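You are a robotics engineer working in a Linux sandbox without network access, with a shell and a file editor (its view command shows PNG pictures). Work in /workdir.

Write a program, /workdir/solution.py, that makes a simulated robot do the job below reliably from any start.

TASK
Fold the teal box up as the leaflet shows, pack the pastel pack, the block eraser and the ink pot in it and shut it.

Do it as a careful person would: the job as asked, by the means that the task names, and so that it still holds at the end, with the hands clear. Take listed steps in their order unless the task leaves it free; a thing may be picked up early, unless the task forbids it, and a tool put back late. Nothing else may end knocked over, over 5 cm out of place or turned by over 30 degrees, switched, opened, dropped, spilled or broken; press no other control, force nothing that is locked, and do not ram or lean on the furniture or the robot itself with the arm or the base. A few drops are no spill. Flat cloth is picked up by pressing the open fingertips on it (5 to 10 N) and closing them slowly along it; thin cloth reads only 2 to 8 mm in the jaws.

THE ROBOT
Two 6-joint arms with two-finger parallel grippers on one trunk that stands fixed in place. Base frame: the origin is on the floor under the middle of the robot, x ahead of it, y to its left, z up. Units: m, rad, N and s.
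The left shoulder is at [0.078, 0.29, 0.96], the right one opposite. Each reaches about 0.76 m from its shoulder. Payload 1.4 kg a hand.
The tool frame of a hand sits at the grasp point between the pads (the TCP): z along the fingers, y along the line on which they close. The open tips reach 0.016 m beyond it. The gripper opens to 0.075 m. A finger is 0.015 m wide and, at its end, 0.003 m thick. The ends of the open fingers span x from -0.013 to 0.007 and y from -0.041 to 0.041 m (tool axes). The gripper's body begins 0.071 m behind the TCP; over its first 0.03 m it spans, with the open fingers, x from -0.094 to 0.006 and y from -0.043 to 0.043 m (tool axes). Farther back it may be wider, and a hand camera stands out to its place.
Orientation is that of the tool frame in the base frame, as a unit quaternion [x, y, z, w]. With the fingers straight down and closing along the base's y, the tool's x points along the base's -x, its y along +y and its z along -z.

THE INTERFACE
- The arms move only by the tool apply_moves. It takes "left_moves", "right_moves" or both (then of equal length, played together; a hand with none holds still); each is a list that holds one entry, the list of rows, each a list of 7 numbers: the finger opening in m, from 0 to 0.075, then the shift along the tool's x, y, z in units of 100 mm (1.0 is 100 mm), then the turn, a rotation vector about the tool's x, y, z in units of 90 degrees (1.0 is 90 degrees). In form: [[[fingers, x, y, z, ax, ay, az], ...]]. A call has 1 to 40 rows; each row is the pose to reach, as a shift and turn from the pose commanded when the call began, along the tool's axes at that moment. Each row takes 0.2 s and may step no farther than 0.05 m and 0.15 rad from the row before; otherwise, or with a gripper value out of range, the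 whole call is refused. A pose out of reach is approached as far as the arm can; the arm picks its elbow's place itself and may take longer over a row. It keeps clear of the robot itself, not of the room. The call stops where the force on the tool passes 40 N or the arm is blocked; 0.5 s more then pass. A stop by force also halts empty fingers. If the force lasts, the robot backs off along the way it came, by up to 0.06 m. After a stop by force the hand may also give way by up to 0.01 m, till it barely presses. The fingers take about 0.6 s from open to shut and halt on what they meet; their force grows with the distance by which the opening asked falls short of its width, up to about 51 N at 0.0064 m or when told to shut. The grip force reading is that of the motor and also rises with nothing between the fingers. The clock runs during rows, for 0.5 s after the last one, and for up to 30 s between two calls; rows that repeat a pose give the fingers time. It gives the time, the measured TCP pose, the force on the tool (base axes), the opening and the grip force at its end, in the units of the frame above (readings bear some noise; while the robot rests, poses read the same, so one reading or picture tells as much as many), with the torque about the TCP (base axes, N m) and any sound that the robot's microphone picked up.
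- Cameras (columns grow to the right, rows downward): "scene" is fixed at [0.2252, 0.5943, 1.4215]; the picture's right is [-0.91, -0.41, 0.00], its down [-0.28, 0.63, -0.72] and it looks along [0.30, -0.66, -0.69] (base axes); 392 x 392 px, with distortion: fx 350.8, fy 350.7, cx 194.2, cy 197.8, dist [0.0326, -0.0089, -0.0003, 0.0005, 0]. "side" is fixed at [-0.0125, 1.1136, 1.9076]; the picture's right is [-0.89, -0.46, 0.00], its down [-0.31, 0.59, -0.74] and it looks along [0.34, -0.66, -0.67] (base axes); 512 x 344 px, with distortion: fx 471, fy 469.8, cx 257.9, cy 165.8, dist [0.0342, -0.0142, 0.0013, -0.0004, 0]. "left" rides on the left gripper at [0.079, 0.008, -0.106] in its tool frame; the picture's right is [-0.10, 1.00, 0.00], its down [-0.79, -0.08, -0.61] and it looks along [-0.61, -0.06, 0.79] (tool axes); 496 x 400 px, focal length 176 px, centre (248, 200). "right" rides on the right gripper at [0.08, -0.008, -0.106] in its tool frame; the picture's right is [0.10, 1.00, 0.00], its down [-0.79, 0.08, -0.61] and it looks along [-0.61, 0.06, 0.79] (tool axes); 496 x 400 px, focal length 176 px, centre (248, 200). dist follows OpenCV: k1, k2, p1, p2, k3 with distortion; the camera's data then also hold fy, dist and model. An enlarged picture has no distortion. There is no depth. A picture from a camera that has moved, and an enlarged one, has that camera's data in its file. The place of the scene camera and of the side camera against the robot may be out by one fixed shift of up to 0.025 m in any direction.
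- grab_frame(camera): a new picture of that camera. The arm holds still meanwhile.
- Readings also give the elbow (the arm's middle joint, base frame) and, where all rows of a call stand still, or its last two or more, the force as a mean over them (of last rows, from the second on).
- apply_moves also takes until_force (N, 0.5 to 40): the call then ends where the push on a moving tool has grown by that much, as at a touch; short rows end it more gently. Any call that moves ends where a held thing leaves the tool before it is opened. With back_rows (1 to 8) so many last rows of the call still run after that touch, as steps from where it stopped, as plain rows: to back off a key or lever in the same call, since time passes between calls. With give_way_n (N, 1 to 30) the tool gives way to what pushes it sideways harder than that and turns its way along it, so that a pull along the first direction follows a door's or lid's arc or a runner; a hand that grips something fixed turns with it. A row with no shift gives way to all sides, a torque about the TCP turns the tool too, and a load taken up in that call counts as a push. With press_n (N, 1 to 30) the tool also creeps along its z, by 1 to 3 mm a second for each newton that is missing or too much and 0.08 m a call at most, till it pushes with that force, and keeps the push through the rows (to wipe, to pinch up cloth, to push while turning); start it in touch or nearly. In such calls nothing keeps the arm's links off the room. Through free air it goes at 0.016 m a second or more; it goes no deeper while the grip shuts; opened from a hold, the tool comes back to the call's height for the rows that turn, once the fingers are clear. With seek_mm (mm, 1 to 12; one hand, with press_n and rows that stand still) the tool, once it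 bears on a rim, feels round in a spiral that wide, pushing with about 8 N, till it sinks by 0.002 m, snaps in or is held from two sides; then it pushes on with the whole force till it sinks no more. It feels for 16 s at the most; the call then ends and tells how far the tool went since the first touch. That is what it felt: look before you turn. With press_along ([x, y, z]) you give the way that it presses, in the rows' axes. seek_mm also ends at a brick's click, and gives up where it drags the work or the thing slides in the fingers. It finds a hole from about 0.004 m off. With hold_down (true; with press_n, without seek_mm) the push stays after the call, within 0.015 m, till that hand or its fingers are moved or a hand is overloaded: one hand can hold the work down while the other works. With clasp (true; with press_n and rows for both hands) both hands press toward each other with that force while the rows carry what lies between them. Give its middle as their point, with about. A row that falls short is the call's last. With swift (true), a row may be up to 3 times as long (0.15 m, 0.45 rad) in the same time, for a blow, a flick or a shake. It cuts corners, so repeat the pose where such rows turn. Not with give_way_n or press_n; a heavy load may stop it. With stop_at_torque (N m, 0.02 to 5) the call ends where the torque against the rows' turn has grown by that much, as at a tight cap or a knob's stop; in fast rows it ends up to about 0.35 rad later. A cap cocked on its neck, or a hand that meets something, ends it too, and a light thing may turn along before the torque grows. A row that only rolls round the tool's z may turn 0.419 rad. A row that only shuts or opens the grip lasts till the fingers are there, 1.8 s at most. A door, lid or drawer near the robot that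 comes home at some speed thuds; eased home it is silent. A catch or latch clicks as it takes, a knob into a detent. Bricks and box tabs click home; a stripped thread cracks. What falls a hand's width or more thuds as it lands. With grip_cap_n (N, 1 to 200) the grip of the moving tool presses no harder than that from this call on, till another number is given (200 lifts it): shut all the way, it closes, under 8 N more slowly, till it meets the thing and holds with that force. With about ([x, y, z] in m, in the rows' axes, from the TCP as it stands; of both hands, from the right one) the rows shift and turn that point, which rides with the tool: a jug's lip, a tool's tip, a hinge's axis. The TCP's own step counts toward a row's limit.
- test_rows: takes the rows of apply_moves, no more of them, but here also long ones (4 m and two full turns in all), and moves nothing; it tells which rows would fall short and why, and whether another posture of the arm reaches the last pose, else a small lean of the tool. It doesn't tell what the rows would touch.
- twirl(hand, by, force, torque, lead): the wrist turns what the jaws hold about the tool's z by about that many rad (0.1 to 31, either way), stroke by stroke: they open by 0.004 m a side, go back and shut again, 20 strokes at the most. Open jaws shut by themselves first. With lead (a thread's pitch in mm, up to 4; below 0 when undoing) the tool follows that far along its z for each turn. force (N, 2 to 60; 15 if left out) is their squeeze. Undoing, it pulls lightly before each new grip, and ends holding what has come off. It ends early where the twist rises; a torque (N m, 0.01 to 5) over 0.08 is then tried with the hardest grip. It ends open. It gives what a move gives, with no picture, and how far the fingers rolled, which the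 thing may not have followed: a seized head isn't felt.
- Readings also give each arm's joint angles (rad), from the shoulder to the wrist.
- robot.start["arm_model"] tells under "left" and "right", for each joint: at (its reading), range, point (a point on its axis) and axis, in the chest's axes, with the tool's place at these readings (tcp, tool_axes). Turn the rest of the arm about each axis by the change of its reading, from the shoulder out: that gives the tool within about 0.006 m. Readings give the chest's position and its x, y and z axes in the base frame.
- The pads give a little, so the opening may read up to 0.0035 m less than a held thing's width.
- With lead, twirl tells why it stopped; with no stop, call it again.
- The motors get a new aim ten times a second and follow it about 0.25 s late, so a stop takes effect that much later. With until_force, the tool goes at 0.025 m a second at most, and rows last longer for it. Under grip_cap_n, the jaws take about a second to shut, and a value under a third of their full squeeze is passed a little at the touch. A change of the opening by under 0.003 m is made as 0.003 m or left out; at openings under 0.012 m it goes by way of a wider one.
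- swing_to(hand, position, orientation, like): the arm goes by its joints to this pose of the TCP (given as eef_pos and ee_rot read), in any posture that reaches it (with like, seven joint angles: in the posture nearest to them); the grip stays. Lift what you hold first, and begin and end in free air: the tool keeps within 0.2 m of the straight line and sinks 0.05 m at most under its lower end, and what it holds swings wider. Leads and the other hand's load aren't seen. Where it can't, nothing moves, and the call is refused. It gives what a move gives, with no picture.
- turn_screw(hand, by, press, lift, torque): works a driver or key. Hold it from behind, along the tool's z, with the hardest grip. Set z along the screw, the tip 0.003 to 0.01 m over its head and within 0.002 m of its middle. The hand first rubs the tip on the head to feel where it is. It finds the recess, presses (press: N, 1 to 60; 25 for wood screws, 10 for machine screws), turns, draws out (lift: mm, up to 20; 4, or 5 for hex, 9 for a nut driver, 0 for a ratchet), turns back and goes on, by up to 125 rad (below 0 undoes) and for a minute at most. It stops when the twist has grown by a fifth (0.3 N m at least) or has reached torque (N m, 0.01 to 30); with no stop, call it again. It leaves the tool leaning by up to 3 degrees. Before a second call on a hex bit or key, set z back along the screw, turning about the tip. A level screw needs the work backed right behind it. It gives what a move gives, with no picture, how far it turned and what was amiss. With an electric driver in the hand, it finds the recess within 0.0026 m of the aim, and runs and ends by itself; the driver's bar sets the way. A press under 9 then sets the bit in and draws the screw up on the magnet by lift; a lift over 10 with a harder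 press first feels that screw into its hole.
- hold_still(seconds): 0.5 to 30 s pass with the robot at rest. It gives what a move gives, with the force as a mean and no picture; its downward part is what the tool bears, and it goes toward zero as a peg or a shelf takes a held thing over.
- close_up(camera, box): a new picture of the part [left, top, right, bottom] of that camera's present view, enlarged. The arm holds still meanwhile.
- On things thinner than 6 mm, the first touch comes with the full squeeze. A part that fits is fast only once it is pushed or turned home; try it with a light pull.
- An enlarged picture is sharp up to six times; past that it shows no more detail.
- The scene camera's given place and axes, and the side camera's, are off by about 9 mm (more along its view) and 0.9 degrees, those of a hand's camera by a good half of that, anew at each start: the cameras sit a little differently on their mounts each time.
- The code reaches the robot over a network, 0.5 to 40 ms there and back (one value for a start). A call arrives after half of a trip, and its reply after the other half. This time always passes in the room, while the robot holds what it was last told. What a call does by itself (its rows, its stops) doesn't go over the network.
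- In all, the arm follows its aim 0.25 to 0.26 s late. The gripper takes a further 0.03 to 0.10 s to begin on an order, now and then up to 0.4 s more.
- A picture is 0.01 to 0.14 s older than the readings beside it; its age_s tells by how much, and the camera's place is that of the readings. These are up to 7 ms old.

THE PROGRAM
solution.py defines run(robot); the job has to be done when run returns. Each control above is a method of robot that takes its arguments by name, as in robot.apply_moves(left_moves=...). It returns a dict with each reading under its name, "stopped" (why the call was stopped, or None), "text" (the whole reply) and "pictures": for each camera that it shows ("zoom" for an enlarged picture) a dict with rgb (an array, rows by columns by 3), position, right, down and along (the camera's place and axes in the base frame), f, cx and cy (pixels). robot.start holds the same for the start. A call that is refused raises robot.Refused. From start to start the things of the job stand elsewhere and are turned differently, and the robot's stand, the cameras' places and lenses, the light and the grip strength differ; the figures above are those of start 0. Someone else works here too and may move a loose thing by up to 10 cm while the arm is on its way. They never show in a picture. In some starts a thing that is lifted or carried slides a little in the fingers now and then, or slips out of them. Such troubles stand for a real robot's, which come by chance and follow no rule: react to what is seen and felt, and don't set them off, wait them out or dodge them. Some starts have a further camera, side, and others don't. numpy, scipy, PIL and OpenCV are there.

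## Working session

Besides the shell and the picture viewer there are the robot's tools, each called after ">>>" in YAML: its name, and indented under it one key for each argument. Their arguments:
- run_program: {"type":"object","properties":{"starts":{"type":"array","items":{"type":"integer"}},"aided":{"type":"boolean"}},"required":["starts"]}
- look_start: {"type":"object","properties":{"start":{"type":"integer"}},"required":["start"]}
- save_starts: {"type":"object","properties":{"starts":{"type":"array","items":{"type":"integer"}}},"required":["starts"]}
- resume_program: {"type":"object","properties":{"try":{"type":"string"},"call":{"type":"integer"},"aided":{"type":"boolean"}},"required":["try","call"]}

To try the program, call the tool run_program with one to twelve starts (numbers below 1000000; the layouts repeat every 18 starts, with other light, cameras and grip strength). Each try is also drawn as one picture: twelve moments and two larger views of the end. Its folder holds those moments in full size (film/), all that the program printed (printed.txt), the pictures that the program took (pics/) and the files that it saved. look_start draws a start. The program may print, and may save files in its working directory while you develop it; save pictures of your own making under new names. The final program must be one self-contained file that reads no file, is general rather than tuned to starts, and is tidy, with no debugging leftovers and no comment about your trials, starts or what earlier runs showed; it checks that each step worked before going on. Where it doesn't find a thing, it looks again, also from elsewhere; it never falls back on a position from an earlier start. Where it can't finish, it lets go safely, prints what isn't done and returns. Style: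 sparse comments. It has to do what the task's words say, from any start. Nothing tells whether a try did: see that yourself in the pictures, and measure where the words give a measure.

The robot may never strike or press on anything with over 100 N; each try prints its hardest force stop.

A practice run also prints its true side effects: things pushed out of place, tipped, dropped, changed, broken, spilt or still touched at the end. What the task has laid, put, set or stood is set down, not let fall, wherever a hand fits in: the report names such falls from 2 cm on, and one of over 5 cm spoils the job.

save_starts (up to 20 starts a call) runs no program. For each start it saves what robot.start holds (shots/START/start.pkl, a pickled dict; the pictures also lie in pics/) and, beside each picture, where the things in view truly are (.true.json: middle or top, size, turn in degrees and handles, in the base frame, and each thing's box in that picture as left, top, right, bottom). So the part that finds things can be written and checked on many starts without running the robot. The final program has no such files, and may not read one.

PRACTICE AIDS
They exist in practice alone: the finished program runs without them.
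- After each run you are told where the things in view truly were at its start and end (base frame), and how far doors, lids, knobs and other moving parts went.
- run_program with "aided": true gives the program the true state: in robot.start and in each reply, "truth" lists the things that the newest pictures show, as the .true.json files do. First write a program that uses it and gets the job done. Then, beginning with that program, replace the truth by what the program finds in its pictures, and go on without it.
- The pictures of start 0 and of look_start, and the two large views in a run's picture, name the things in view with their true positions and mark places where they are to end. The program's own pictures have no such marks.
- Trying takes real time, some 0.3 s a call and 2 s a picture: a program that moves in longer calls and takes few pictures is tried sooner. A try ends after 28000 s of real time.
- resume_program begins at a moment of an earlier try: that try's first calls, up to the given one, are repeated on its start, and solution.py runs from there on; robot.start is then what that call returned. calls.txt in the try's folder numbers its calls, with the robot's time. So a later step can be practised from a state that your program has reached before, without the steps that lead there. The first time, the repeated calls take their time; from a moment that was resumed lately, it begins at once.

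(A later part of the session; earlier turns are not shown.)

>>> run_program:
  starts: [11]
  aided: true

```text
start 11: the program ran to its end; ended at 51 s after 20 calls; force stops 0; side effects: kit box is still touched; picture: runs/013_start11/film.png
truly, at the start (base frame, m): teal box middle [0.314, 0.078, 0.741], turned -88.0 degrees; pastel pack middle [0.311, -0.136, 0.748], turned -70.0 degrees; teal box inside top [0.316, 0.078, 0.743], turned -88.0 degrees; block eraser middle [0.223, -0.132, 0.748], turned -16.0 degrees; ink pot middle [0.503, -0.103, 0.755], turned -67.0 degrees; teal box left back ear middle [0.395, 0.204, 0.741], turned to 0.0 degrees (shut 90.0, open 0.0); teal box left side middle [0.31, 0.201, 0.741], turned to 0.0 degrees (shut 90.0, open 0.0); teal box back wall middle [0.4, 0.081, 0.741], turned to -0.0 degrees (shut 90.0, open 0.0); teal box left lid wing middle [0.479, 0.196, 0.741], turned to 0.0 degrees (shut 90.0, open 0.0); teal box left front ear middle [0.222, 0.198, 0.741], turned to -0.0 degrees (shut 90.0, open 0.0); teal box right side middle [0.318, -0.045, 0.741], turned to 0.0 degrees (shut 90.0, open 0.0); teal box lid middle [0.48, 0.083, 0.741], turned to -0.0 degrees (shut 90.0, open 0.0); teal box right back ear middle [0.403, -0.042, 0.741], turned to 0.0 degrees (shut 90.0, open 0.0); teal box front wall middle [0.228, 0.075, 0.741], turned to -0.0 degrees (shut 90.0, open 0.0); teal box wall top middle [0.204, 0.075, 0.741], turned to -0.0 degrees (shut 90.0, open 0.0); teal box right front ear middle [0.23, -0.048, 0.741], turned to -0.0 degrees (shut 90.0, open 0.0)
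truly, at the end (base frame, m): teal box middle [0.315, 0.078, 0.741], turned -88.0 degrees; pastel pack middle [0.311, -0.136, 0.748], turned -70.0 degrees; teal box inside top [0.316, 0.078, 0.743], turned -88.0 degrees; block eraser middle [0.223, -0.132, 0.748], turned -16.0 degrees; ink pot middle [0.503, -0.103, 0.755], turned -67.0 degrees; teal box right side middle [0.318, -0.045, 0.742], turned to 0.0 degrees (shut 90.0, open 0.0); teal box left side middle [0.311, 0.201, 0.742], turned to 0.1 degrees (shut 90.0, open 0.0); teal box right front ear middle [0.23, -0.047, 0.742], turned to -0.0 degrees (shut 90.0, open 0.0); teal box left back ear middle [0.396, 0.204, 0.742], turned to 0.0 degrees (shut 90.0, open 0.0); teal box front wall middle [0.229, 0.076, 0.742], turned to 0.0 degrees (shut 90.0, open 0.0); teal box right back ear middle [0.403, -0.042, 0.742], turned to 0.0 degrees (shut 90.0, open 0.0); teal box back wall middle [0.4, 0.081, 0.741], turned to 0.0 degrees (shut 90.0, open 0.0); teal box wall top middle [0.204, 0.075, 0.742], turned to -0.0 degrees (shut 90.0, open 0.0); teal box left front ear middle [0.223, 0.199, 0.742], turned to 0.0 degrees (shut 90.0, open 0.0); teal box inner wall middle [0.18, 0.074, 0.742], turned to -0.0 degrees (shut 90.0, open 0.0); teal box left lid wing middle [0.48, 0.196, 0.742], turned to -0.0 degrees (shut 90.0, open 0.0)
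truly, parts that move: teal box left back ear turns from 90 (shut) to 0 (open) degrees: 0 at the start, 0 to 0 on the way, 0 at the end; teal box left side turns from 90 (shut) to 0 (open) degrees: 0 at the start, 0 to 0.1 on the way, 0.1 at the end; teal box back wall turns from 90 (shut) to 0 (open) degrees: -0 at the start, -0 to -0 on the way, 0 at the end; teal box left lid wing turns from 90 (shut) to 0 (open) degrees: 0 at the start, 0 to 0 on the way, -0 at the end; teal box left front ear turns from 90 (shut) to 0 (open) degrees: -0 at the start, -0 to -0 on the way, 0 at the end; teal box right side turns from 90 (shut) to 0 (open) degrees: 0 at the start, 0 to 0 on the way, 0 at the end; teal box lid turns from 90 (shut) to 0 (open) degrees: -0 at the start, -0 to -0 on the way, -0 at the end; teal box right back ear turns from 90 (shut) to 0 (open) degrees: 0 at the start, 0 to 0 on the way, 0 at the end
1 r hold e [-9 -6 -2] F [-1 -2 26] op 0.0 | 
2 l touch e [ -2 -10  -2] F [-4 10 -1] op 60.8 | 
3 l lift e [  9 -44   1] F [ 1  1 -2] op 60.0 | 
4 l let go e [-3 -4 -1] F [ 2  0 -1] op 60.0 | 
5 l over e [ 6 -5  0] F [-1  1  1] op 0.0 | box [0.315, 0.078, 0.741] -88.0 t0
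6 wait 
7 l off e [ 2 -1  0] F [-1  0  0] op 0.0 | 
MARK ls 7 {}
   >> left hand out of reach, approached as far as the arm can: row 5 (row 5: the arm would meet the robot's body; short by 0.005 m and 0.017 rad)
STOP None ["left hand out of reach, approached as far as the arm can: row 5 (row 5: the arm would meet the robot's body; short by 0.005 m and 0.017 rad)"]
8 l sweep e [-58  51  38] F [1 0 0] op 75.0 | 
9 pic left 
10 l pinch e [-1  9  1] F [-2  0  0] op 0.0 | 
11 wait 
12 pic left 
13 l off e [ 1  8 -1] F [0 0 0] op 40.0 | 
MARK lfe 13 {}
14 l sweep e [-1 11 -4] F [ 1 -1  0] op 75.0 | 
15 pic left 
16 l pinch e [-1 10 -3] F [0 1 0] op 0.0 | 
17 wait 
18 pic left 
19 l off e [ 2  9 -1] F [ 0  0 -2] op 39.5 | 
MARK lbe 19 {}
20 pic scene
```

```bash
cd /workdir && cat dev/lib2.py && cat dev/prim.py && cat dev/e8.py
```

```text
import numpy as np, pickle
from scipy.spatial.transform import Rotation as Rot
np.set_printoptions(precision=3,suppress=True,linewidth=200)
DOWN=np.array([[-1,0,0],[0,1,0],[0,0,-1.]])
def rot(a,t):
    K=np.array([[0,-a[2],a[1]],[a[2],0,-a[0]],[-a[1],a[0],0]]); return np.eye(3)+np.sin(t)*K+(1-np.cos(t))*K@K
def Rx(d): return rot([1,0,0],np.radians(d))
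def Ry(d): return rot([0,1,0],np.radians(d))
def Rz(d): return rot([0,0,1],np.radians(d))
def cs(d): return np.cos(np.radians(d)),np.sin(np.radians(d))
JI=[0,1,3,4,5,6]
KP=np.array([80,80,80,10,10,10.])
FR=np.array([0.005,0.018,0.016,0.020,0.022,0.022])
BIAS=np.array([0,0.003,0,0,0,0])
def slerp(A,B,t): return A@Rot.from_rotvec(Rot.from_matrix(A.T@B).as_rotvec()*t).as_matrix()
def ang(A,B): return np.linalg.norm(Rot.from_matrix(A.T@B).as_rotvec())
class Kin:
    def __init__(s,m,CH):
        k=JI
        s.at=np.array(m['at'])[k]; s.rng=np.array(m['range'])[k]; s.pt=np.array(m['point'])[k]+CH; s.ax=np.array(m['axis'])[k]
        s.ax/=np.linalg.norm(s.ax,axis=1)[:,None]
        s.tcp=np.array(m['tcp'])+CH; s.R0=Rot.from_matrix(np.array(m['tool_axes']).T).as_matrix()
    def fk(s,q):
        R=np.eye(3);t=np.zeros(3);P=[];A=[]
        for i in range(6):
            P.append(R@s.pt[i]+t);A.append(R@s.ax[i])
            Ri=rot(s.ax[i],q[i]-s.at[i]); t=t+R@(s.pt[i]-Ri@s.pt[i]); R=R@Ri
        return R@s.tcp+t,R@s.R0,np.array(P),np.array(A)
    def ik(s,p,R,q=None,it=40,margin=0.04):
        q=s.at.copy() if q is None else q.copy()
        for _ in range(it):
            x,Q,P,A=s.fk(q)
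            e=np.r_[p-x,0.2*Rot.from_matrix(R@Q.T).as_rotvec()]
            if np.linalg.norm(e)<2e-5: break
            J=np.vstack([np.cross(A,x-P).T,0.2*A.T])
            dq=J.T@np.linalg.solve(J@J.T+1e-4*np.eye(6),e)
            q=np.clip(q+dq*min(1,0.4/abs(dq).max()),s.rng[:,0]+margin,s.rng[:,1]-margin)
        return q,np.linalg.norm(e)
class Arm:
    def __init__(s,name,start):
        s.name=name
        s.K=Kin(start['arm_model'][name],np.array(start['chest position']))
        s.read(start)
        s.cp=s.mp.copy(); s.cR=s.mR.copy(); s.g=s.op
        s.finger=0; s.R=s.mR.copy(); s.p=s.at(); s.f=np.zeros(3); s.sg=np.zeros(6); s.qd=s.q.copy()
    def read(s,r):
        s.mp=np.array(r[s.name+'_eef_pos']); s.mR=Rot.from_quat(r[s.name+'_ee_rot']).as_matrix(); s.q=np.array(r[s.name+'_joint angles'])[JI]
        s.F=np.array(r[s.name+'_force']); s.op=r[s.name+'_opening']; s.ff=r[s.name+'_finger_force']
    def tip(s,g): return np.array([0,s.finger*g/2,0.016])
    def use(s,finger):
        a=s.tip(s.g); s.finger=finger; s.p=s.p+s.R@(s.tip(s.g)-a)
    def at(s): return s.mp+s.mR@s.tip(s.op)
    def plan(s,way,step):
        out=[]
        for w in way:
            p=np.array(w.get('p',s.p),float); R=w.get('R',s.R); g=w.get('g',s.g); f=np.array(w.get('f',s.f),float); st=w.get('step',step)
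            n=int(max(w.get('n',1),np.ceil(np.linalg.norm(p-s.p)/st),np.ceil(ang(R,s.R)/0.13),np.ceil(np.linalg.norm(f-s.f)/4),np.ceil(abs(g-s.g)/0.026)))
            for i in range(1,n+1):
                t=i/n; pi=s.p+(p-s.p)*t; Ri=slerp(s.R,R,t); fi=s.f+(f-s.f)*t; gi=s.g+(g-s.g)*t
                q,e=s.K.ik(pi-Ri@s.tip(gi),Ri,s.qd)
                if e>1e-3: print('UNREACHABLE',s.name,pi,e,q)
                s.sg=np.clip(s.sg+(q-s.qd)/0.004,-1,1); s.qd=q
                x,Q,P,A=s.K.fk(q)
                qc=q+s.sg*FR-BIAS+np.cross(A,pi-P)@fi/KP
                x,Q,_,_=s.K.fk(np.clip(qc,s.K.rng[:,0]+0.02,s.K.rng[:,1]-0.02))
                out.append((x,Q,gi))
            s.p,s.R,s.g,s.f=p,R,g,f
        res=[];cp,cR=s.cp,s.cR
        for x,Q,g in out:
            n=int(max(1,np.ceil(np.linalg.norm(x-cp)/0.049),np.ceil(ang(cR,Q)/0.147)))
            res+=[(cp+(x-cp)*i/n,slerp(cR,Q,i/n),g) for i in range(1,n+1)]
            cp,cR=x,Q
        return res
    def rows(s,poses):
        rows=[[float(np.clip(g,0,0.075))]+list(s.cR.T@(x-s.cp)*10)+list(Rot.from_matrix(s.cR.T@Q).as_rotvec()/(np.pi/2)) for x,Q,g in poses]
        s.cp,s.cR=poses[-1][:2]
        return [rows]
    def path(s,way,step=0.035,tag='',**k):
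        poses=s.plan(way,step)
        for i in range(0,len(poses),40):
            r=call('apply_moves',**{s.name+'_moves':s.rows(poses[i:i+40])},**k)
            if r['stopped'] or 'out of reach' in r['text']:
                print('STOP',r['stopped'],[l for l in r['text'].split('\n') if 'reach' in l]); s.cp,s.cR=s.mp.copy(),s.mR.copy()
                break
        print('%d %s %s'%(G.n,s.name[0],tag),'e',np.round(Rz(-G.yaw)@(s.at()-s.p)*1e3).astype(int),'F',np.round(Rz(-G.yaw)@s.F).astype(int),'op %.1f'%(s.op*1e3),'|',truth(r))
        return r
    def go(s,p=None,R=None,g=None,f=None,step=0.035,n=1,**k):
        w={a:b for a,b in dict(p=p,R=R,g=g,f=f,n=n).items() if b is not None}
        return s.path([w],step,**k)
    def az(s,p):
        d=p-s.K.pt[0]; return np.degrees(np.arctan2(d[1],d[0]))
    def lean(s,pts,R,axis=None,extra=2):
        pts=np.atleast_2d(pts)
        if axis is None: c,n=cs(s.az(pts[0])); axis=np.array([n,-c,0])
        for t in range(0,70,3):
            Q=rot(axis,np.radians(t))@R
            if all(s.K.ik(p-Q@s.tip(s.g),Q,margin=0.1)[1]<1e-3 for p in pts): return Q
        print('NO LEAN'); return R
class G: n=0; ang={}; yaw=0; things={}
SHORT={'left side':'LS','right side':'RS','left front ear':'LFE','right front ear':'RFE','left back ear':'LBE','right back ear':'RBE','front wall':'FW','wall top':'WT','inner wall':'IW','back wall':'BW','lid':'LID','lid flap':'FL','left lid wing':'LW','right lid wing':'RW'}
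def truth(r):
    out=[]
    for t in r.get('truth',[]):
        n=t['name']; G.things[n]=t
        if n=='teal box':
            c=np.array([t['centre'][0],t['centre'][1],0.74])
            if not hasattr(G,'c') or np.abs(c-G.c).max()>0.0005 or t['yaw']+90!=G.yaw or t['tilt']: out.insert(0,'box %s %s t%s'%(t['centre'],t['yaw'],t['tilt']))
            G.c=c; G.yaw=t['yaw']+90
        elif n[9:] in SHORT:
            k=SHORT[n[9:]]
            if abs(t['now']-G.ang.get(k,0))>1: out.append('%s %.0f'%(k,t['now'])); G.ang[k]=t['now']
    return ' '.join(out)
def B(u,v,w): return G.c+Rz(G.yaw)@np.array([u,v,w])
def V(u,v,w): return Rz(G.yaw)@np.array([u,v,w],float)
KNOWN=('t:','left_','right_','chest','left joints','right joints','truth')
def call(name,**k):
    r=getattr(G.robot,name)(**k); G.n+=1
    if 'left_eef_pos' in r:
        G.L.read(r); G.R.read(r)
    for l in r['text'].split('\n'):
        if name in('apply_moves','hold_still') and not l.startswith(KNOWN): print('   >>',l[:200])
    return r
def pic(cam,box=None):
    r=call('grab_frame',camera=cam) if box is None else call('close_up',camera=cam,box=box)
    print(G.n,'pic',cam,truth(r)); return r
def wait(t):
    r=call('hold_still',seconds=t); print(G.n,'wait',truth(r))
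def mark(tag):
    d={k:v for k,v in vars(G).items() if k[0]!='_' and k not in('robot','L','R')}
    d['arms']=[{k:v for k,v in vars(a).items() if k!='K'} for a in (G.L,G.R)]
    pickle.dump(d,open('state_%s.pkl'%tag,'wb')); print('MARK',tag,G.n,{k:round(v) for k,v in G.ang.items()})
def begin(robot,state=None):
    G.robot=robot
    G.L=Arm('left',robot.start); G.R=Arm('right',robot.start)
    if state:
        for k,v in pickle.load(open('/workdir/runs/'+state,'rb')).items(): setattr(G,k,v)
        vars(G.L).update(G.arms[0]); vars(G.R).update(G.arms[1])
    truth(robot.start)
    return G.L,G.R
UP=np.array([0,0,1.])
def hold(a,p,F=22,tilt=20,yaw=None,side=np.zeros(3)):
    a.use(0)
    az=a.az(p)
    R=a.lean([p,p+0.09*UP],Rz(az)@Ry(-tilt)@Rz(0 if yaw is None else yaw-az)@DOWN)
    a.path([dict(p=a.p+max(0,0.83-a.p[2])*UP,f=[0,0,0]),dict(p=p+0.09*UP,R=R,g=0),dict(p=p+0.006*UP,step=0.025),dict(f=-F*UP+side)],tag='hold')
def unhold(a,p=None):
    a.path([dict(f=[0,0,0]),dict(p=a.p+0.09*UP)]+([dict(p=p)] if p is not None else []),tag='unhold')
def edge_lift(a,H,n,L,R,F=10,top=45,g=0.06,depth=0):
    a.use(1 if R[:,1]@n>0 else -1)
    E=H+n*L
    a.path([dict(p=a.p+max(0,0.81-a.p[2])*UP,f=[0,0,0]),dict(p=E+0.009*n+0.05*UP,R=R,g=g),dict(p=E+0.007*n+(0.002-depth)*UP,step=0.015),dict(f=-2*UP),dict(p=E+(0.002-depth)*UP,f=-F*n-1.0*UP,n=4)],tag='touch')
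    way=[]
    for t in np.r_[np.arange(0,16,2),np.arange(16,top+1,4)]:
        c,s=cs(t); way.append(dict(p=H+L*(c*n+s*UP)+(0.002-depth)*UP,f=-F*(c*n+s*UP)+2*(c*UP-s*n)))
    a.path(way,tag='lift')
    ok=np.linalg.norm(a.at()-H)>L-0.008
    a.path([dict(f=[0,0,0]),dict(p=E+0.012*n+0.03*UP)],tag='let go')
    return ok
def overfold(a,H,n,L,R,top,F=3,wait_s=4):
    a.use(0)
    def at(t,r,off):
        c,s=cs(t); return dict(p=H+0.0015*UP+r*(c*n+s*UP)+off*(s*n-c*UP),f=F*(c*UP-s*n))
    way=[dict(p=H+(L+0.012)*n+0.02*UP,R=R,g=0),dict(p=H+(L+0.006)*n+0.005*UP,step=0.015)]
    way+=[at(t,L-0.004-0.008*min(1,(t-20)/50),0.005) for t in np.arange(20,top+1,(top-20)/12)]
    a.path(way,tag='over')
    wait(wait_s)
    a.path([dict(f=[0,0,0]),dict(p=H+0.07*UP,step=0.02)],tag='off')
def side(s):
    a,h=(G.L,G.R) if s>0 else (G.R,G.L)
    hold(h,B(-0.01,-s*0.05,0),side=V(0,s*3,0))
    for k in range(3):
        H,n=B(0,s*0.1015,0),V(0,s,0)
        if edge_lift(a,H,n,0.044,Rz(G.yaw)@Rx(-s*8)@DOWN): break
    overfold(a,B(0,s*0.1015,0),n,0.044,Rz(G.yaw)@Rx(-s*20)@DOWN,135)
def ear(s,e):
    a=G.L if s>0 else G.R
    a.use(-s)
    R=a.lean([B(e*0.06,s*0.06,0.08),B(e*0.11,s*0.06,0.03)],Rz(G.yaw)@DOWN,axis=V(0,-1,0))
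    w=0.028
    P=lambda du,v,z=w: B(e*(0.06+du),s*v,z)
    o=0.008*(-e)
    a.path([dict(p=a.p+max(0,0.81-a.p[2])*UP),dict(p=P(0.036+o,0.125,0.065),R=R,g=0.075),dict(p=P(0.036+o,0.125),step=0.02),
       dict(p=P(0.036+o,0.10),step=0.012),dict(p=P(0.028+o,0.08),step=0.012),dict(p=P(0.005+o,0.07),step=0.012),dict(p=P(-0.022+o,0.072),step=0.012)],tag='sweep')
    pic(a.name)
    a.path([dict(p=P(-0.025+o,0.103),g=0.005,n=6),dict(g=0,n=3)],tag='pinch',grip_cap_n=10)
    wait(3)
    pic(a.name)
    a.path([dict(p=P(-0.025+o,0.085),g=0.04,n=3),dict(p=P(-0.025+o,0.085,0.07),step=0.02)],tag='off')
def run(robot):
    L,R=begin(robot)
    side(1); mark('ls')
    ear(1,-1); mark('lfe')
    ear(1,1); mark('lbe')
    pic('scene')
```

View /workdir/start0/pics/000_scene.png

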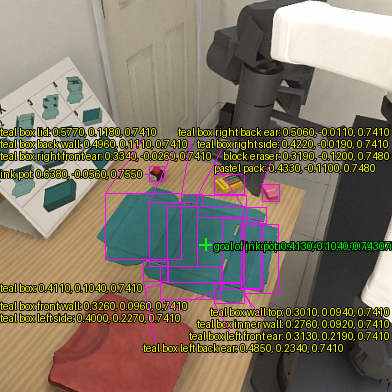

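View /workdir/start0/pics/000_left.png

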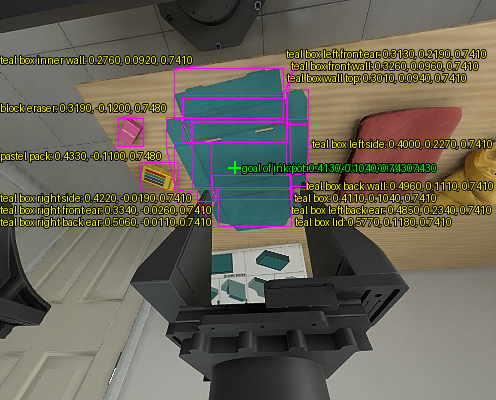

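```bash
cd /workdir && cat tmp/tab.py | head -40; python3 tmp/tab.py; ls runs; cat shots/0/pics/*left.true.json | head -c 2500
```

```text
import json,glob,pickle,numpy as np
for s in range(18):
    th={}
    for f in glob.glob(f'shots/{s}/pics/*.true.json'):
        for t in json.load(open(f))['things']: th[t['name']]=t
    d=pickle.load(open(f'shots/{s}/start.pkl','rb'))
    b=th['teal box']
    print(s,'box',b['centre'],b['size'],b['yaw'],'chest',d['chest position'], 'cam',d['pictures']['scene']['position'], len(th))
    for n in ['pastel pack','block eraser','ink pot']:
        t=th.get(n); print('     ',n,t and (t['centre'],t['size'],t['yaw']))
    print('    ',[k[9:] for k in th if k not in ['pastel pack','block eraser','ink pot']])
0 box [0.411, 0.104, 0.741] [0.203, 0.128, 0.003] -85.0 chest [-0.0001, 0.0, 0.9602] cam [0.2252 0.5943 1.4215] 16
      pastel pack ([0.433, -0.11, 0.748], [0.045, 0.075, 0.017], -36.0)
      block eraser ([0.319, -0.12, 0.748], [0.028, 0.05, 0.016], 38.0)
      ink pot ([0.638, -0.056, 0.755], [0.034, 0.034, 0.031], 167.0)
     ['', 'inside', 'wall top', 'front wall', 'inner wall', 'left front ear', 'right front ear', 'left side', 'right side', 'back wall', 'left back ear', 'right back ear', 'lid']
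1 box [0.458, 0.07, 0.741] [0.203, 0.128, 0.003] -98.0 chest [-0.0002, 0.0002, 0.96] cam [-0.0609  0.9165  2.0074] 16
      pastel pack ([0.592, -0.158, 0.748], [0.045, 0.075, 0.017], 8.0)
      block eraser ([0.444, -0.137, 0.748], [0.028, 0.05, 0.016], -69.0)
      ink pot ([0.689, -0.136, 0.755], [0.034, 0.034, 0.031], -34.0)
     ['', 'inside', 'inner wall', 'wall top', 'front wall', 'left front ear', 'right front ear', 'right side', 'left side', 'right back ear', 'back wall', 'left back ear', 'right lid wing']
2 box [0.408, 0.099, 0.741] [0.203, 0.128, 0.003] -61.0 chest [0.0001, 0.0001, 0.9599] cam [ 0.1556 -1.2796  1.754 ] 16
      pastel pack ([0.295, -0.119, 0.748], [0.045, 0.075, 0.017], -59.0)
      block eraser ([0.523, -0.106, 0.748], [0.028, 0.05, 0.016], -145.0)
      ink pot ([0.588, -0.108, 0.755], [0.034, 0.034, 0.031], -59.0)
     ['', 'inside', 'left front ear', 'front wall', 'left side', 'wall top', 'inner wall', 'left back ear', 'back wall', 'right front ear', 'right side', 'left lid wing', 'lid']
3 box [0.388, 0.128, 0.741] [0.203, 0.128, 0.003] -123.0 chest [-0.0001, 0.0, 0.9599] cam [-0.1721  0.7452  1.5984] 16
      pastel pack ([0.601, -0.08, 0.75], [0.045, 0.075, 0.017], 126.0)
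      block eraser ([0.405, -0.102, 0.748], [0.028, 0.05, 0.016], 88.0)
      ink pot ([0.501, -0.127, 0.755], [0.034, 0.034, 0.031], 72.0)
     ['', 'inside', 'right front ear', 'right side', 'front wall', 'wall top', 'inner wall', 'right back ear', 'right lid wing', 'back wall', 'left front ear', 'left side', 'lid']
4 box [0.5, 0.12, 0.741] [0.203, 0.128, 0.003] -74.0 chest [-0.0, 0.0, 0.9601] cam [0.2014 0.8041 1.7639] 16
      pastel pack ([0.429, -0.11, 0.748], [0.045, 0.075, 0.017], -114.0)
      block eraser ([0.705, -0.044, 0.748], [0.028, 0.05, 0.016], -92.0)
      ink pot ([0.622, -0.057, 0.755], [0.034, 0.034, 0.031], -64.0)
     ['', 'inside', 'right front ear', 'inner wall', 'left front ear', 'wall top', 'front wall', 'right side', 'left side', 'right back ear', 'left back ear', 'back wall', 'd t-shirt']
5 box [0.379, 0.108, 0.741] [0.203, 0.128, 0.003] -84.0 chest [-0.0, -0.0001, 0.9599] cam [0.1462 1.0067 1.6264] 16
      pastel pack ([0.395, -0.077, 0.748], [0.045, 0.075, 0.017], 130.0)
      block eraser ([0.549, -0.085, 0.748], [0.028, 0.05, 0.016], 147.0)
      ink pot ([0.652, -0.001, 0.755], [0.034, 0.034, 0.031], 108.0)
     ['', 'inside', 'left side', 'left front ear', 'front wall', 'left back ear', 'wall top', 'back wall', 'inner wall', 'left lid wing', 'right side', 'lid', 'right front ear']
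6 box [0.417, 0.035, 0.741] [0.203, 0.128, 0.003] -59.0 chest [-0.0002, -0.0, 0.9599] cam [0.376  0.6056 1.4499] 16
      pastel pack ([0.273, -0.193, 0.748], [0.045, 0.075, 0.017], 177.0)
      block eraser ([0.384, -0.196, 0.748], [0.028, 0.05, 0.016], 89.0)
      ink pot ([0.57, -0.221, 0.755], [0.034, 0.034, 0.031], 40.0)
     ['', 'inside', 'left front ear', 'left side', 'front wall', 'wall top', 'inner wall', 'left back ear', 'right front ear', 'back wall', 'right side', 'd t-shirt', 'left lid wing']
7 box [0.362, 0.113, 0.741] [0.203, 0.128, 0.003] -115.0 chest [0.0, 0.0, 0.9598] cam [0.2603 0.6169 1.4648] 16
      pastel pack ([0.26, -0.142, 0.748], [0.045, 0.075, 0.017], 105.0)
      block eraser ([0.543, -0.131, 0.748], [0.028, 0.05, 0.016], 146.0)
      ink pot ([0.404, -0.105, 0.755], [0.034, 0.034, 0.031], 149.0)
     ['', 'inside', 'front wall', 'wall top', 'inner wall', 'right front ear', 'right side', 'back wall', 'left front ear', 'left side', 'right back ear', 'left back ear', 'lid']
8 box [0.493, 0.11, 0.742] [0.203, 0.128, 0.003] 109.0 chest [-0.0001, 0.0001, 0.96] cam [-0.0943 -1.1114  1.8708] 16
      pastel pack ([0.267, -0.105, 0.748], [0.045, 0.075, 0.017], -75.0)
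      block eraser ([0.416, -0.108, 0.748], [0.028, 0.05, 0.016], -75.0)
      ink pot ([0.491, -0.092, 0.755], [0.034, 0.034, 0.031], -27.0)
     ['', 'inside', 'right back ear', 'right lid wing', 'right side', 'back wall', 'lid', 'left lid wing', 'lid flap', 'right front ear', 'd t-shirt', 'left back ear', 'front wall']
9 box [0.346, -0.006, 0.741] [0.203, 0.128, 0.003] -104.0 chest [0.0, -0.0001, 0.9601] cam [0.3262 0.6888 1.3285] 16
      pastel pack ([0.305, -0.228, 0.748], [0.045, 0.075, 0.017], -155.0)
      block eraser ([0.383, -0.197, 0.748], [0.028, 0.05, 0.016], -40.0)
      ink pot ([0.463, -0.232, 0.755], [0.034, 0.034, 0.031], -175.0)
     ['', 'inside', 'front wall', 'wall top', 'inner wall', 'left front ear', 'left side', 'right front ear', 'right side', 'back wall', 'right back ear', 'left back ear', 'right lid wing']
10 box [0.465, 0.128, 0.741] [0.203, 0.128, 0.003] -80.0 chest [-0.0001, 0.0001, 0.9599] cam [0.3013 0.6509 1.4408] 16
      pastel pack ([0.355, -0.076, 0.748], [0.045, 0.075, 0.017], 88.0)
      block eraser ([0.487, -0.122, 0.748], [0.028, 0.05, 0.016], 38.0)
      ink pot ([0.608, -0.138, 0.755], [0.034, 0.034, 0.031], -144.0)
     ['', 'inside', 'inner wall', 'wall top', 'front wall', 'left front ear', 'right front ear', 'left side', 'right side', 'back wall', 'left back ear', 'right back ear', 'd t-shirt']
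11 box [0.314, 0.078, 0.741] [0.203, 0.128, 0.003] -88.0 chest [0.0001, 0.0003, 0.9599] cam [0.3824 0.6254 1.509 ] 16
      pastel pack ([0.311, -0.136, 0.748], [0.045, 0.075, 0.017], -70.0)
      block eraser ([0.223, -0.132, 0.748], [0.028, 0.05, 0.016], -16.0)
      ink pot ([0.503, -0.103, 0.755], [0.034, 0.034, 0.031], -67.0)
     ['', 'inside', 'left back ear', 'left side', 'back wall', 'left lid wing', 'left front ear', 'right side', 'lid', 'right back ear', 'front wall', 'wall top', 'right front ear']
12 box [0.433, 0.058, 0.742] [0.203, 0.128, 0.003] 87.0 chest [0.0, -0.0002, 0.96] cam [0.0827 0.9148 1.5504] 16
      pastel pack ([0.268, -0.112, 0.748], [0.045, 0.075, 0.017], 77.0)
      block eraser ([0.353, -0.169, 0.748], [0.028, 0.05, 0.016], 7.0)
      ink pot ([0.378, -0.236, 0.755], [0.034, 0.034, 0.031], 95.0)
     ['', 'inside', 'lid', 'lid flap', 'back wall', 'left lid wing', 'right lid wing', 'left back ear', 'right back ear', 'left side', 'right side', 'front wall', 'd t-shirt']
13 box [0.392, 0.167, 0.742] [0.203, 0.128, 0.003] -108.0 chest [0.0, -0.0002, 0.9601] cam [0.015  0.7126 1.3061] 16
      pastel pack ([0.302, -0.051, 0.748], [0.045, 0.075, 0.017], 155.0)
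      block eraser ([0.578, -0.058, 0.748], [0.028, 0.05, 0.016], -28.0)
      ink pot ([0.397, -0.092, 0.755], [0.034, 0.034, 0.031], 95.0)
     ['', 'inside', 'front wall', 'wall top', 'inner wall', 'left front ear', 'left side', 'right front ear', 'back wall', 'right side', 'left back ear', 'd t-shirt', 'right back ear']
14 box [0.446, 0.194, 0.741] [0.203, 0.128, 0.003] -60.0 chest [-0.0003, -0.0001, 0.9598] cam [0.0286 0.6419 1.4797] 16
      pastel pack ([0.291, 0.002, 0.748], [0.045, 0.075, 0.017], 13.0)
      block eraser ([0.358, -0.025, 0.748], [0.028, 0.05, 0.016], 165.0)
      ink pot ([0.472, -0.02, 0.755], [0.034, 0.034, 0.031], 28.0)
     ['', 'inside', 'left front ear', 'front wall', 'wall top', 'inner wall', 'left side', 'right front ear', 'left back ear', 'back wall', 'right side', 'left lid wing', 'right back ear']
15 box [0.399, 0.13, 0.741] [0.203, 0.128, 0.003] -80.0 chest [0.0, 0.0, 0.96] cam [0.4063 0.7789 1.3945] 16
      pastel pack ([0.305, -0.082, 0.748], [0.045, 0.075, 0.017], -77.0)
      block eraser ([0.453, -0.114, 0.748], [0.028, 0.05, 0.016], 121.0)
      ink pot ([0.527, -0.081, 0.755], [0.034, 0.034, 0.031], 158.0)
     ['', 'inside', 'front wall', 'wall top', 'inner wall', 'left front ear', 'right front ear', 'left side', 'right side', 'back wall', 'left back ear', 'right back ear', 'lid']
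16 box [0.284, 0.128, 0.741] [0.203, 0.128, 0.003] -83.0 chest [0.0001, 0.0004, 0.96] cam [ 0.3641 -0.6044  1.3677] 16
      pastel pack ([0.255, -0.095, 0.748], [0.045, 0.075, 0.017], -92.0)
      block eraser ([0.361, -0.113, 0.748], [0.028, 0.05, 0.016], 58.0)
      ink pot ([0.473, -0.073, 0.755], [0.034, 0.034, 0.031], -172.0)
     ['', 'inside', 'back wall', 'left back ear', 'lid', 'left side', 'left lid wing', 'right front ear', 'front wall', 'right side', 'right back ear', 'lid flap', 'left front ear']
17 box [0.391, 0.117, 0.741] [0.203, 0.128, 0.003] -77.0 chest [0.0, 0.0001, 0.9598] cam [0.4421 0.8213 1.3205] 16
      pastel pack ([0.288, -0.115, 0.748], [0.045, 0.075, 0.017], 97.0)
      block eraser ([0.521, -0.116, 0.748], [0.028, 0.05, 0.016], -92.0)
      ink pot ([0.432, -0.088, 0.755], [0.034, 0.034, 0.031], -40.0)
     ['', 'inside', 'right front ear', 'left front ear', 'front wall', 'wall top', 'inner wall', 'left side', 'right side', 'left back ear', 'back wall', 'right back ear', 'd t-shirt']
002_start2
003_start0
004_start0
005_start0
006_start0
007_start0
008_start0
009_start0
010_start0
011_start0
012_start0
013_start11
{"time_s": 0.0, "things": [{"name": "teal box", "centre": [0.411, 0.104, 0.741], "size": [0.203, 0.128, 0.003], "yaw": -85.0, "tilt": 0, "foot_top_z": [0.74, 0.743], "box": [192, 122, 290, 187]}, {"name": "pastel pack", "centre": [0.433, -0.11, 0.748], "size": [0.045, 0.075, 0.017], "yaw": -36.0, "tilt": 0, "foot_top_z": [0.74, 0.757], "box": [141, 162, 178, 191]}, {"name": "teal box inside", "top": [0.413, 0.104, 0.743], "size": [0.176, 0.091], "yaw": -85.0}, {"name": "block eraser", "centre": [0.319, -0.12, 0.748], "size": [0.028, 0.05, 0.016], "yaw": 38.0, "tilt": 0, "foot_top_z": [0.74, 0.756], "box": [118, 118, 143, 146]}, {"name":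 "ink pot", "centre": [0.638, -0.056, 0.755], "size": [0.034, 0.034, 0.031], "yaw": 167.0, "tilt": 0, "foot_top_z": [0.74, 0.771]}, {"name": "teal box wall top", "centre": [0.301, 0.094, 0.741], "moves": "turns", "axis": [-0.09, 1.0, 0.0], "pivot": [0.304, 0.095, 0.741], "now": -0.0, "shut_open": [90.0, 0.0], "box": [183, 95, 283, 121]}, {"name": "teal box front wall", "centre": [0.326, 0.096, 0.741], "moves": "turns", "axis": [-0.09, 1.0, 0.0], "pivot": [0.347, 0.098, 0.741], "now": -0.0, "shut_open": [90.0, 0.0], "box": [182, 98, 287, 142]}, {"name": "teal box inner wall", "centre": [0.276, 0.092, 0.741], "handles": [[0.263, 0.091, 0.741]], "moves": "turns", "axis": [-0.09, 1.0, 0.0], "pivot": [0.298, 0.094, 0.741], "now": 0.0, "shut_open": [90.0, 0.0], "box": [174, 68, 283, 118]}, {"name": "teal box left front ear", "centre": [0.313, 0.219, 0.741], "handles": [[0.293, 0.208, 0.741]], "moves": "turns", "axis": [-0.09, 1.0, 0.0], "pivot": [0.34, 0.222, 0.741], "now": -0.0, "shut_open": [90.0, 0.0], "box": [286, 89, 308, 124]}, {"name": "teal box right front ear", "centre": [0.334, -0.026, 0.741], "handles": [[0.313, -0.024, 0.741]], "moves": "turns", "axis": [-0.09, 1.0, 0.0], "pivot": [0.361, -0.025, 0.741], "now": -0.0, "shut_open": [90.0, 0.0], "box": [166, 117, 191, 147]}, {"name": "teal box left side", "centre": [0.4, 0.227, 0.741], "moves": "turns", "axis": [1.0, 0.09, 0.0], "pivot": [0.402, 0.205, 0.741], "now": 0.0, "shut_open": [90.0, 0.0], "box": [286, 119, 308, 174]}, {"name": "teal box right side", "centre": [0.422, -0.019, 0.741], "moves": "turns", "axis": [-1.0, -0.09, 0.0], "pivot": [0.42, 0.003, 0.741], "now": 0.0, "shut_open": [90.0, 0.0], "box": [174, 143, 211, 189]}, {"name": "teal box back wall", "centre": [0.496, 0.111, 0.741], "moves": "turns", "axis":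 [0.09, -1.0, 0.0], "pivot": [0.475, 0.11, 0.741], 
```

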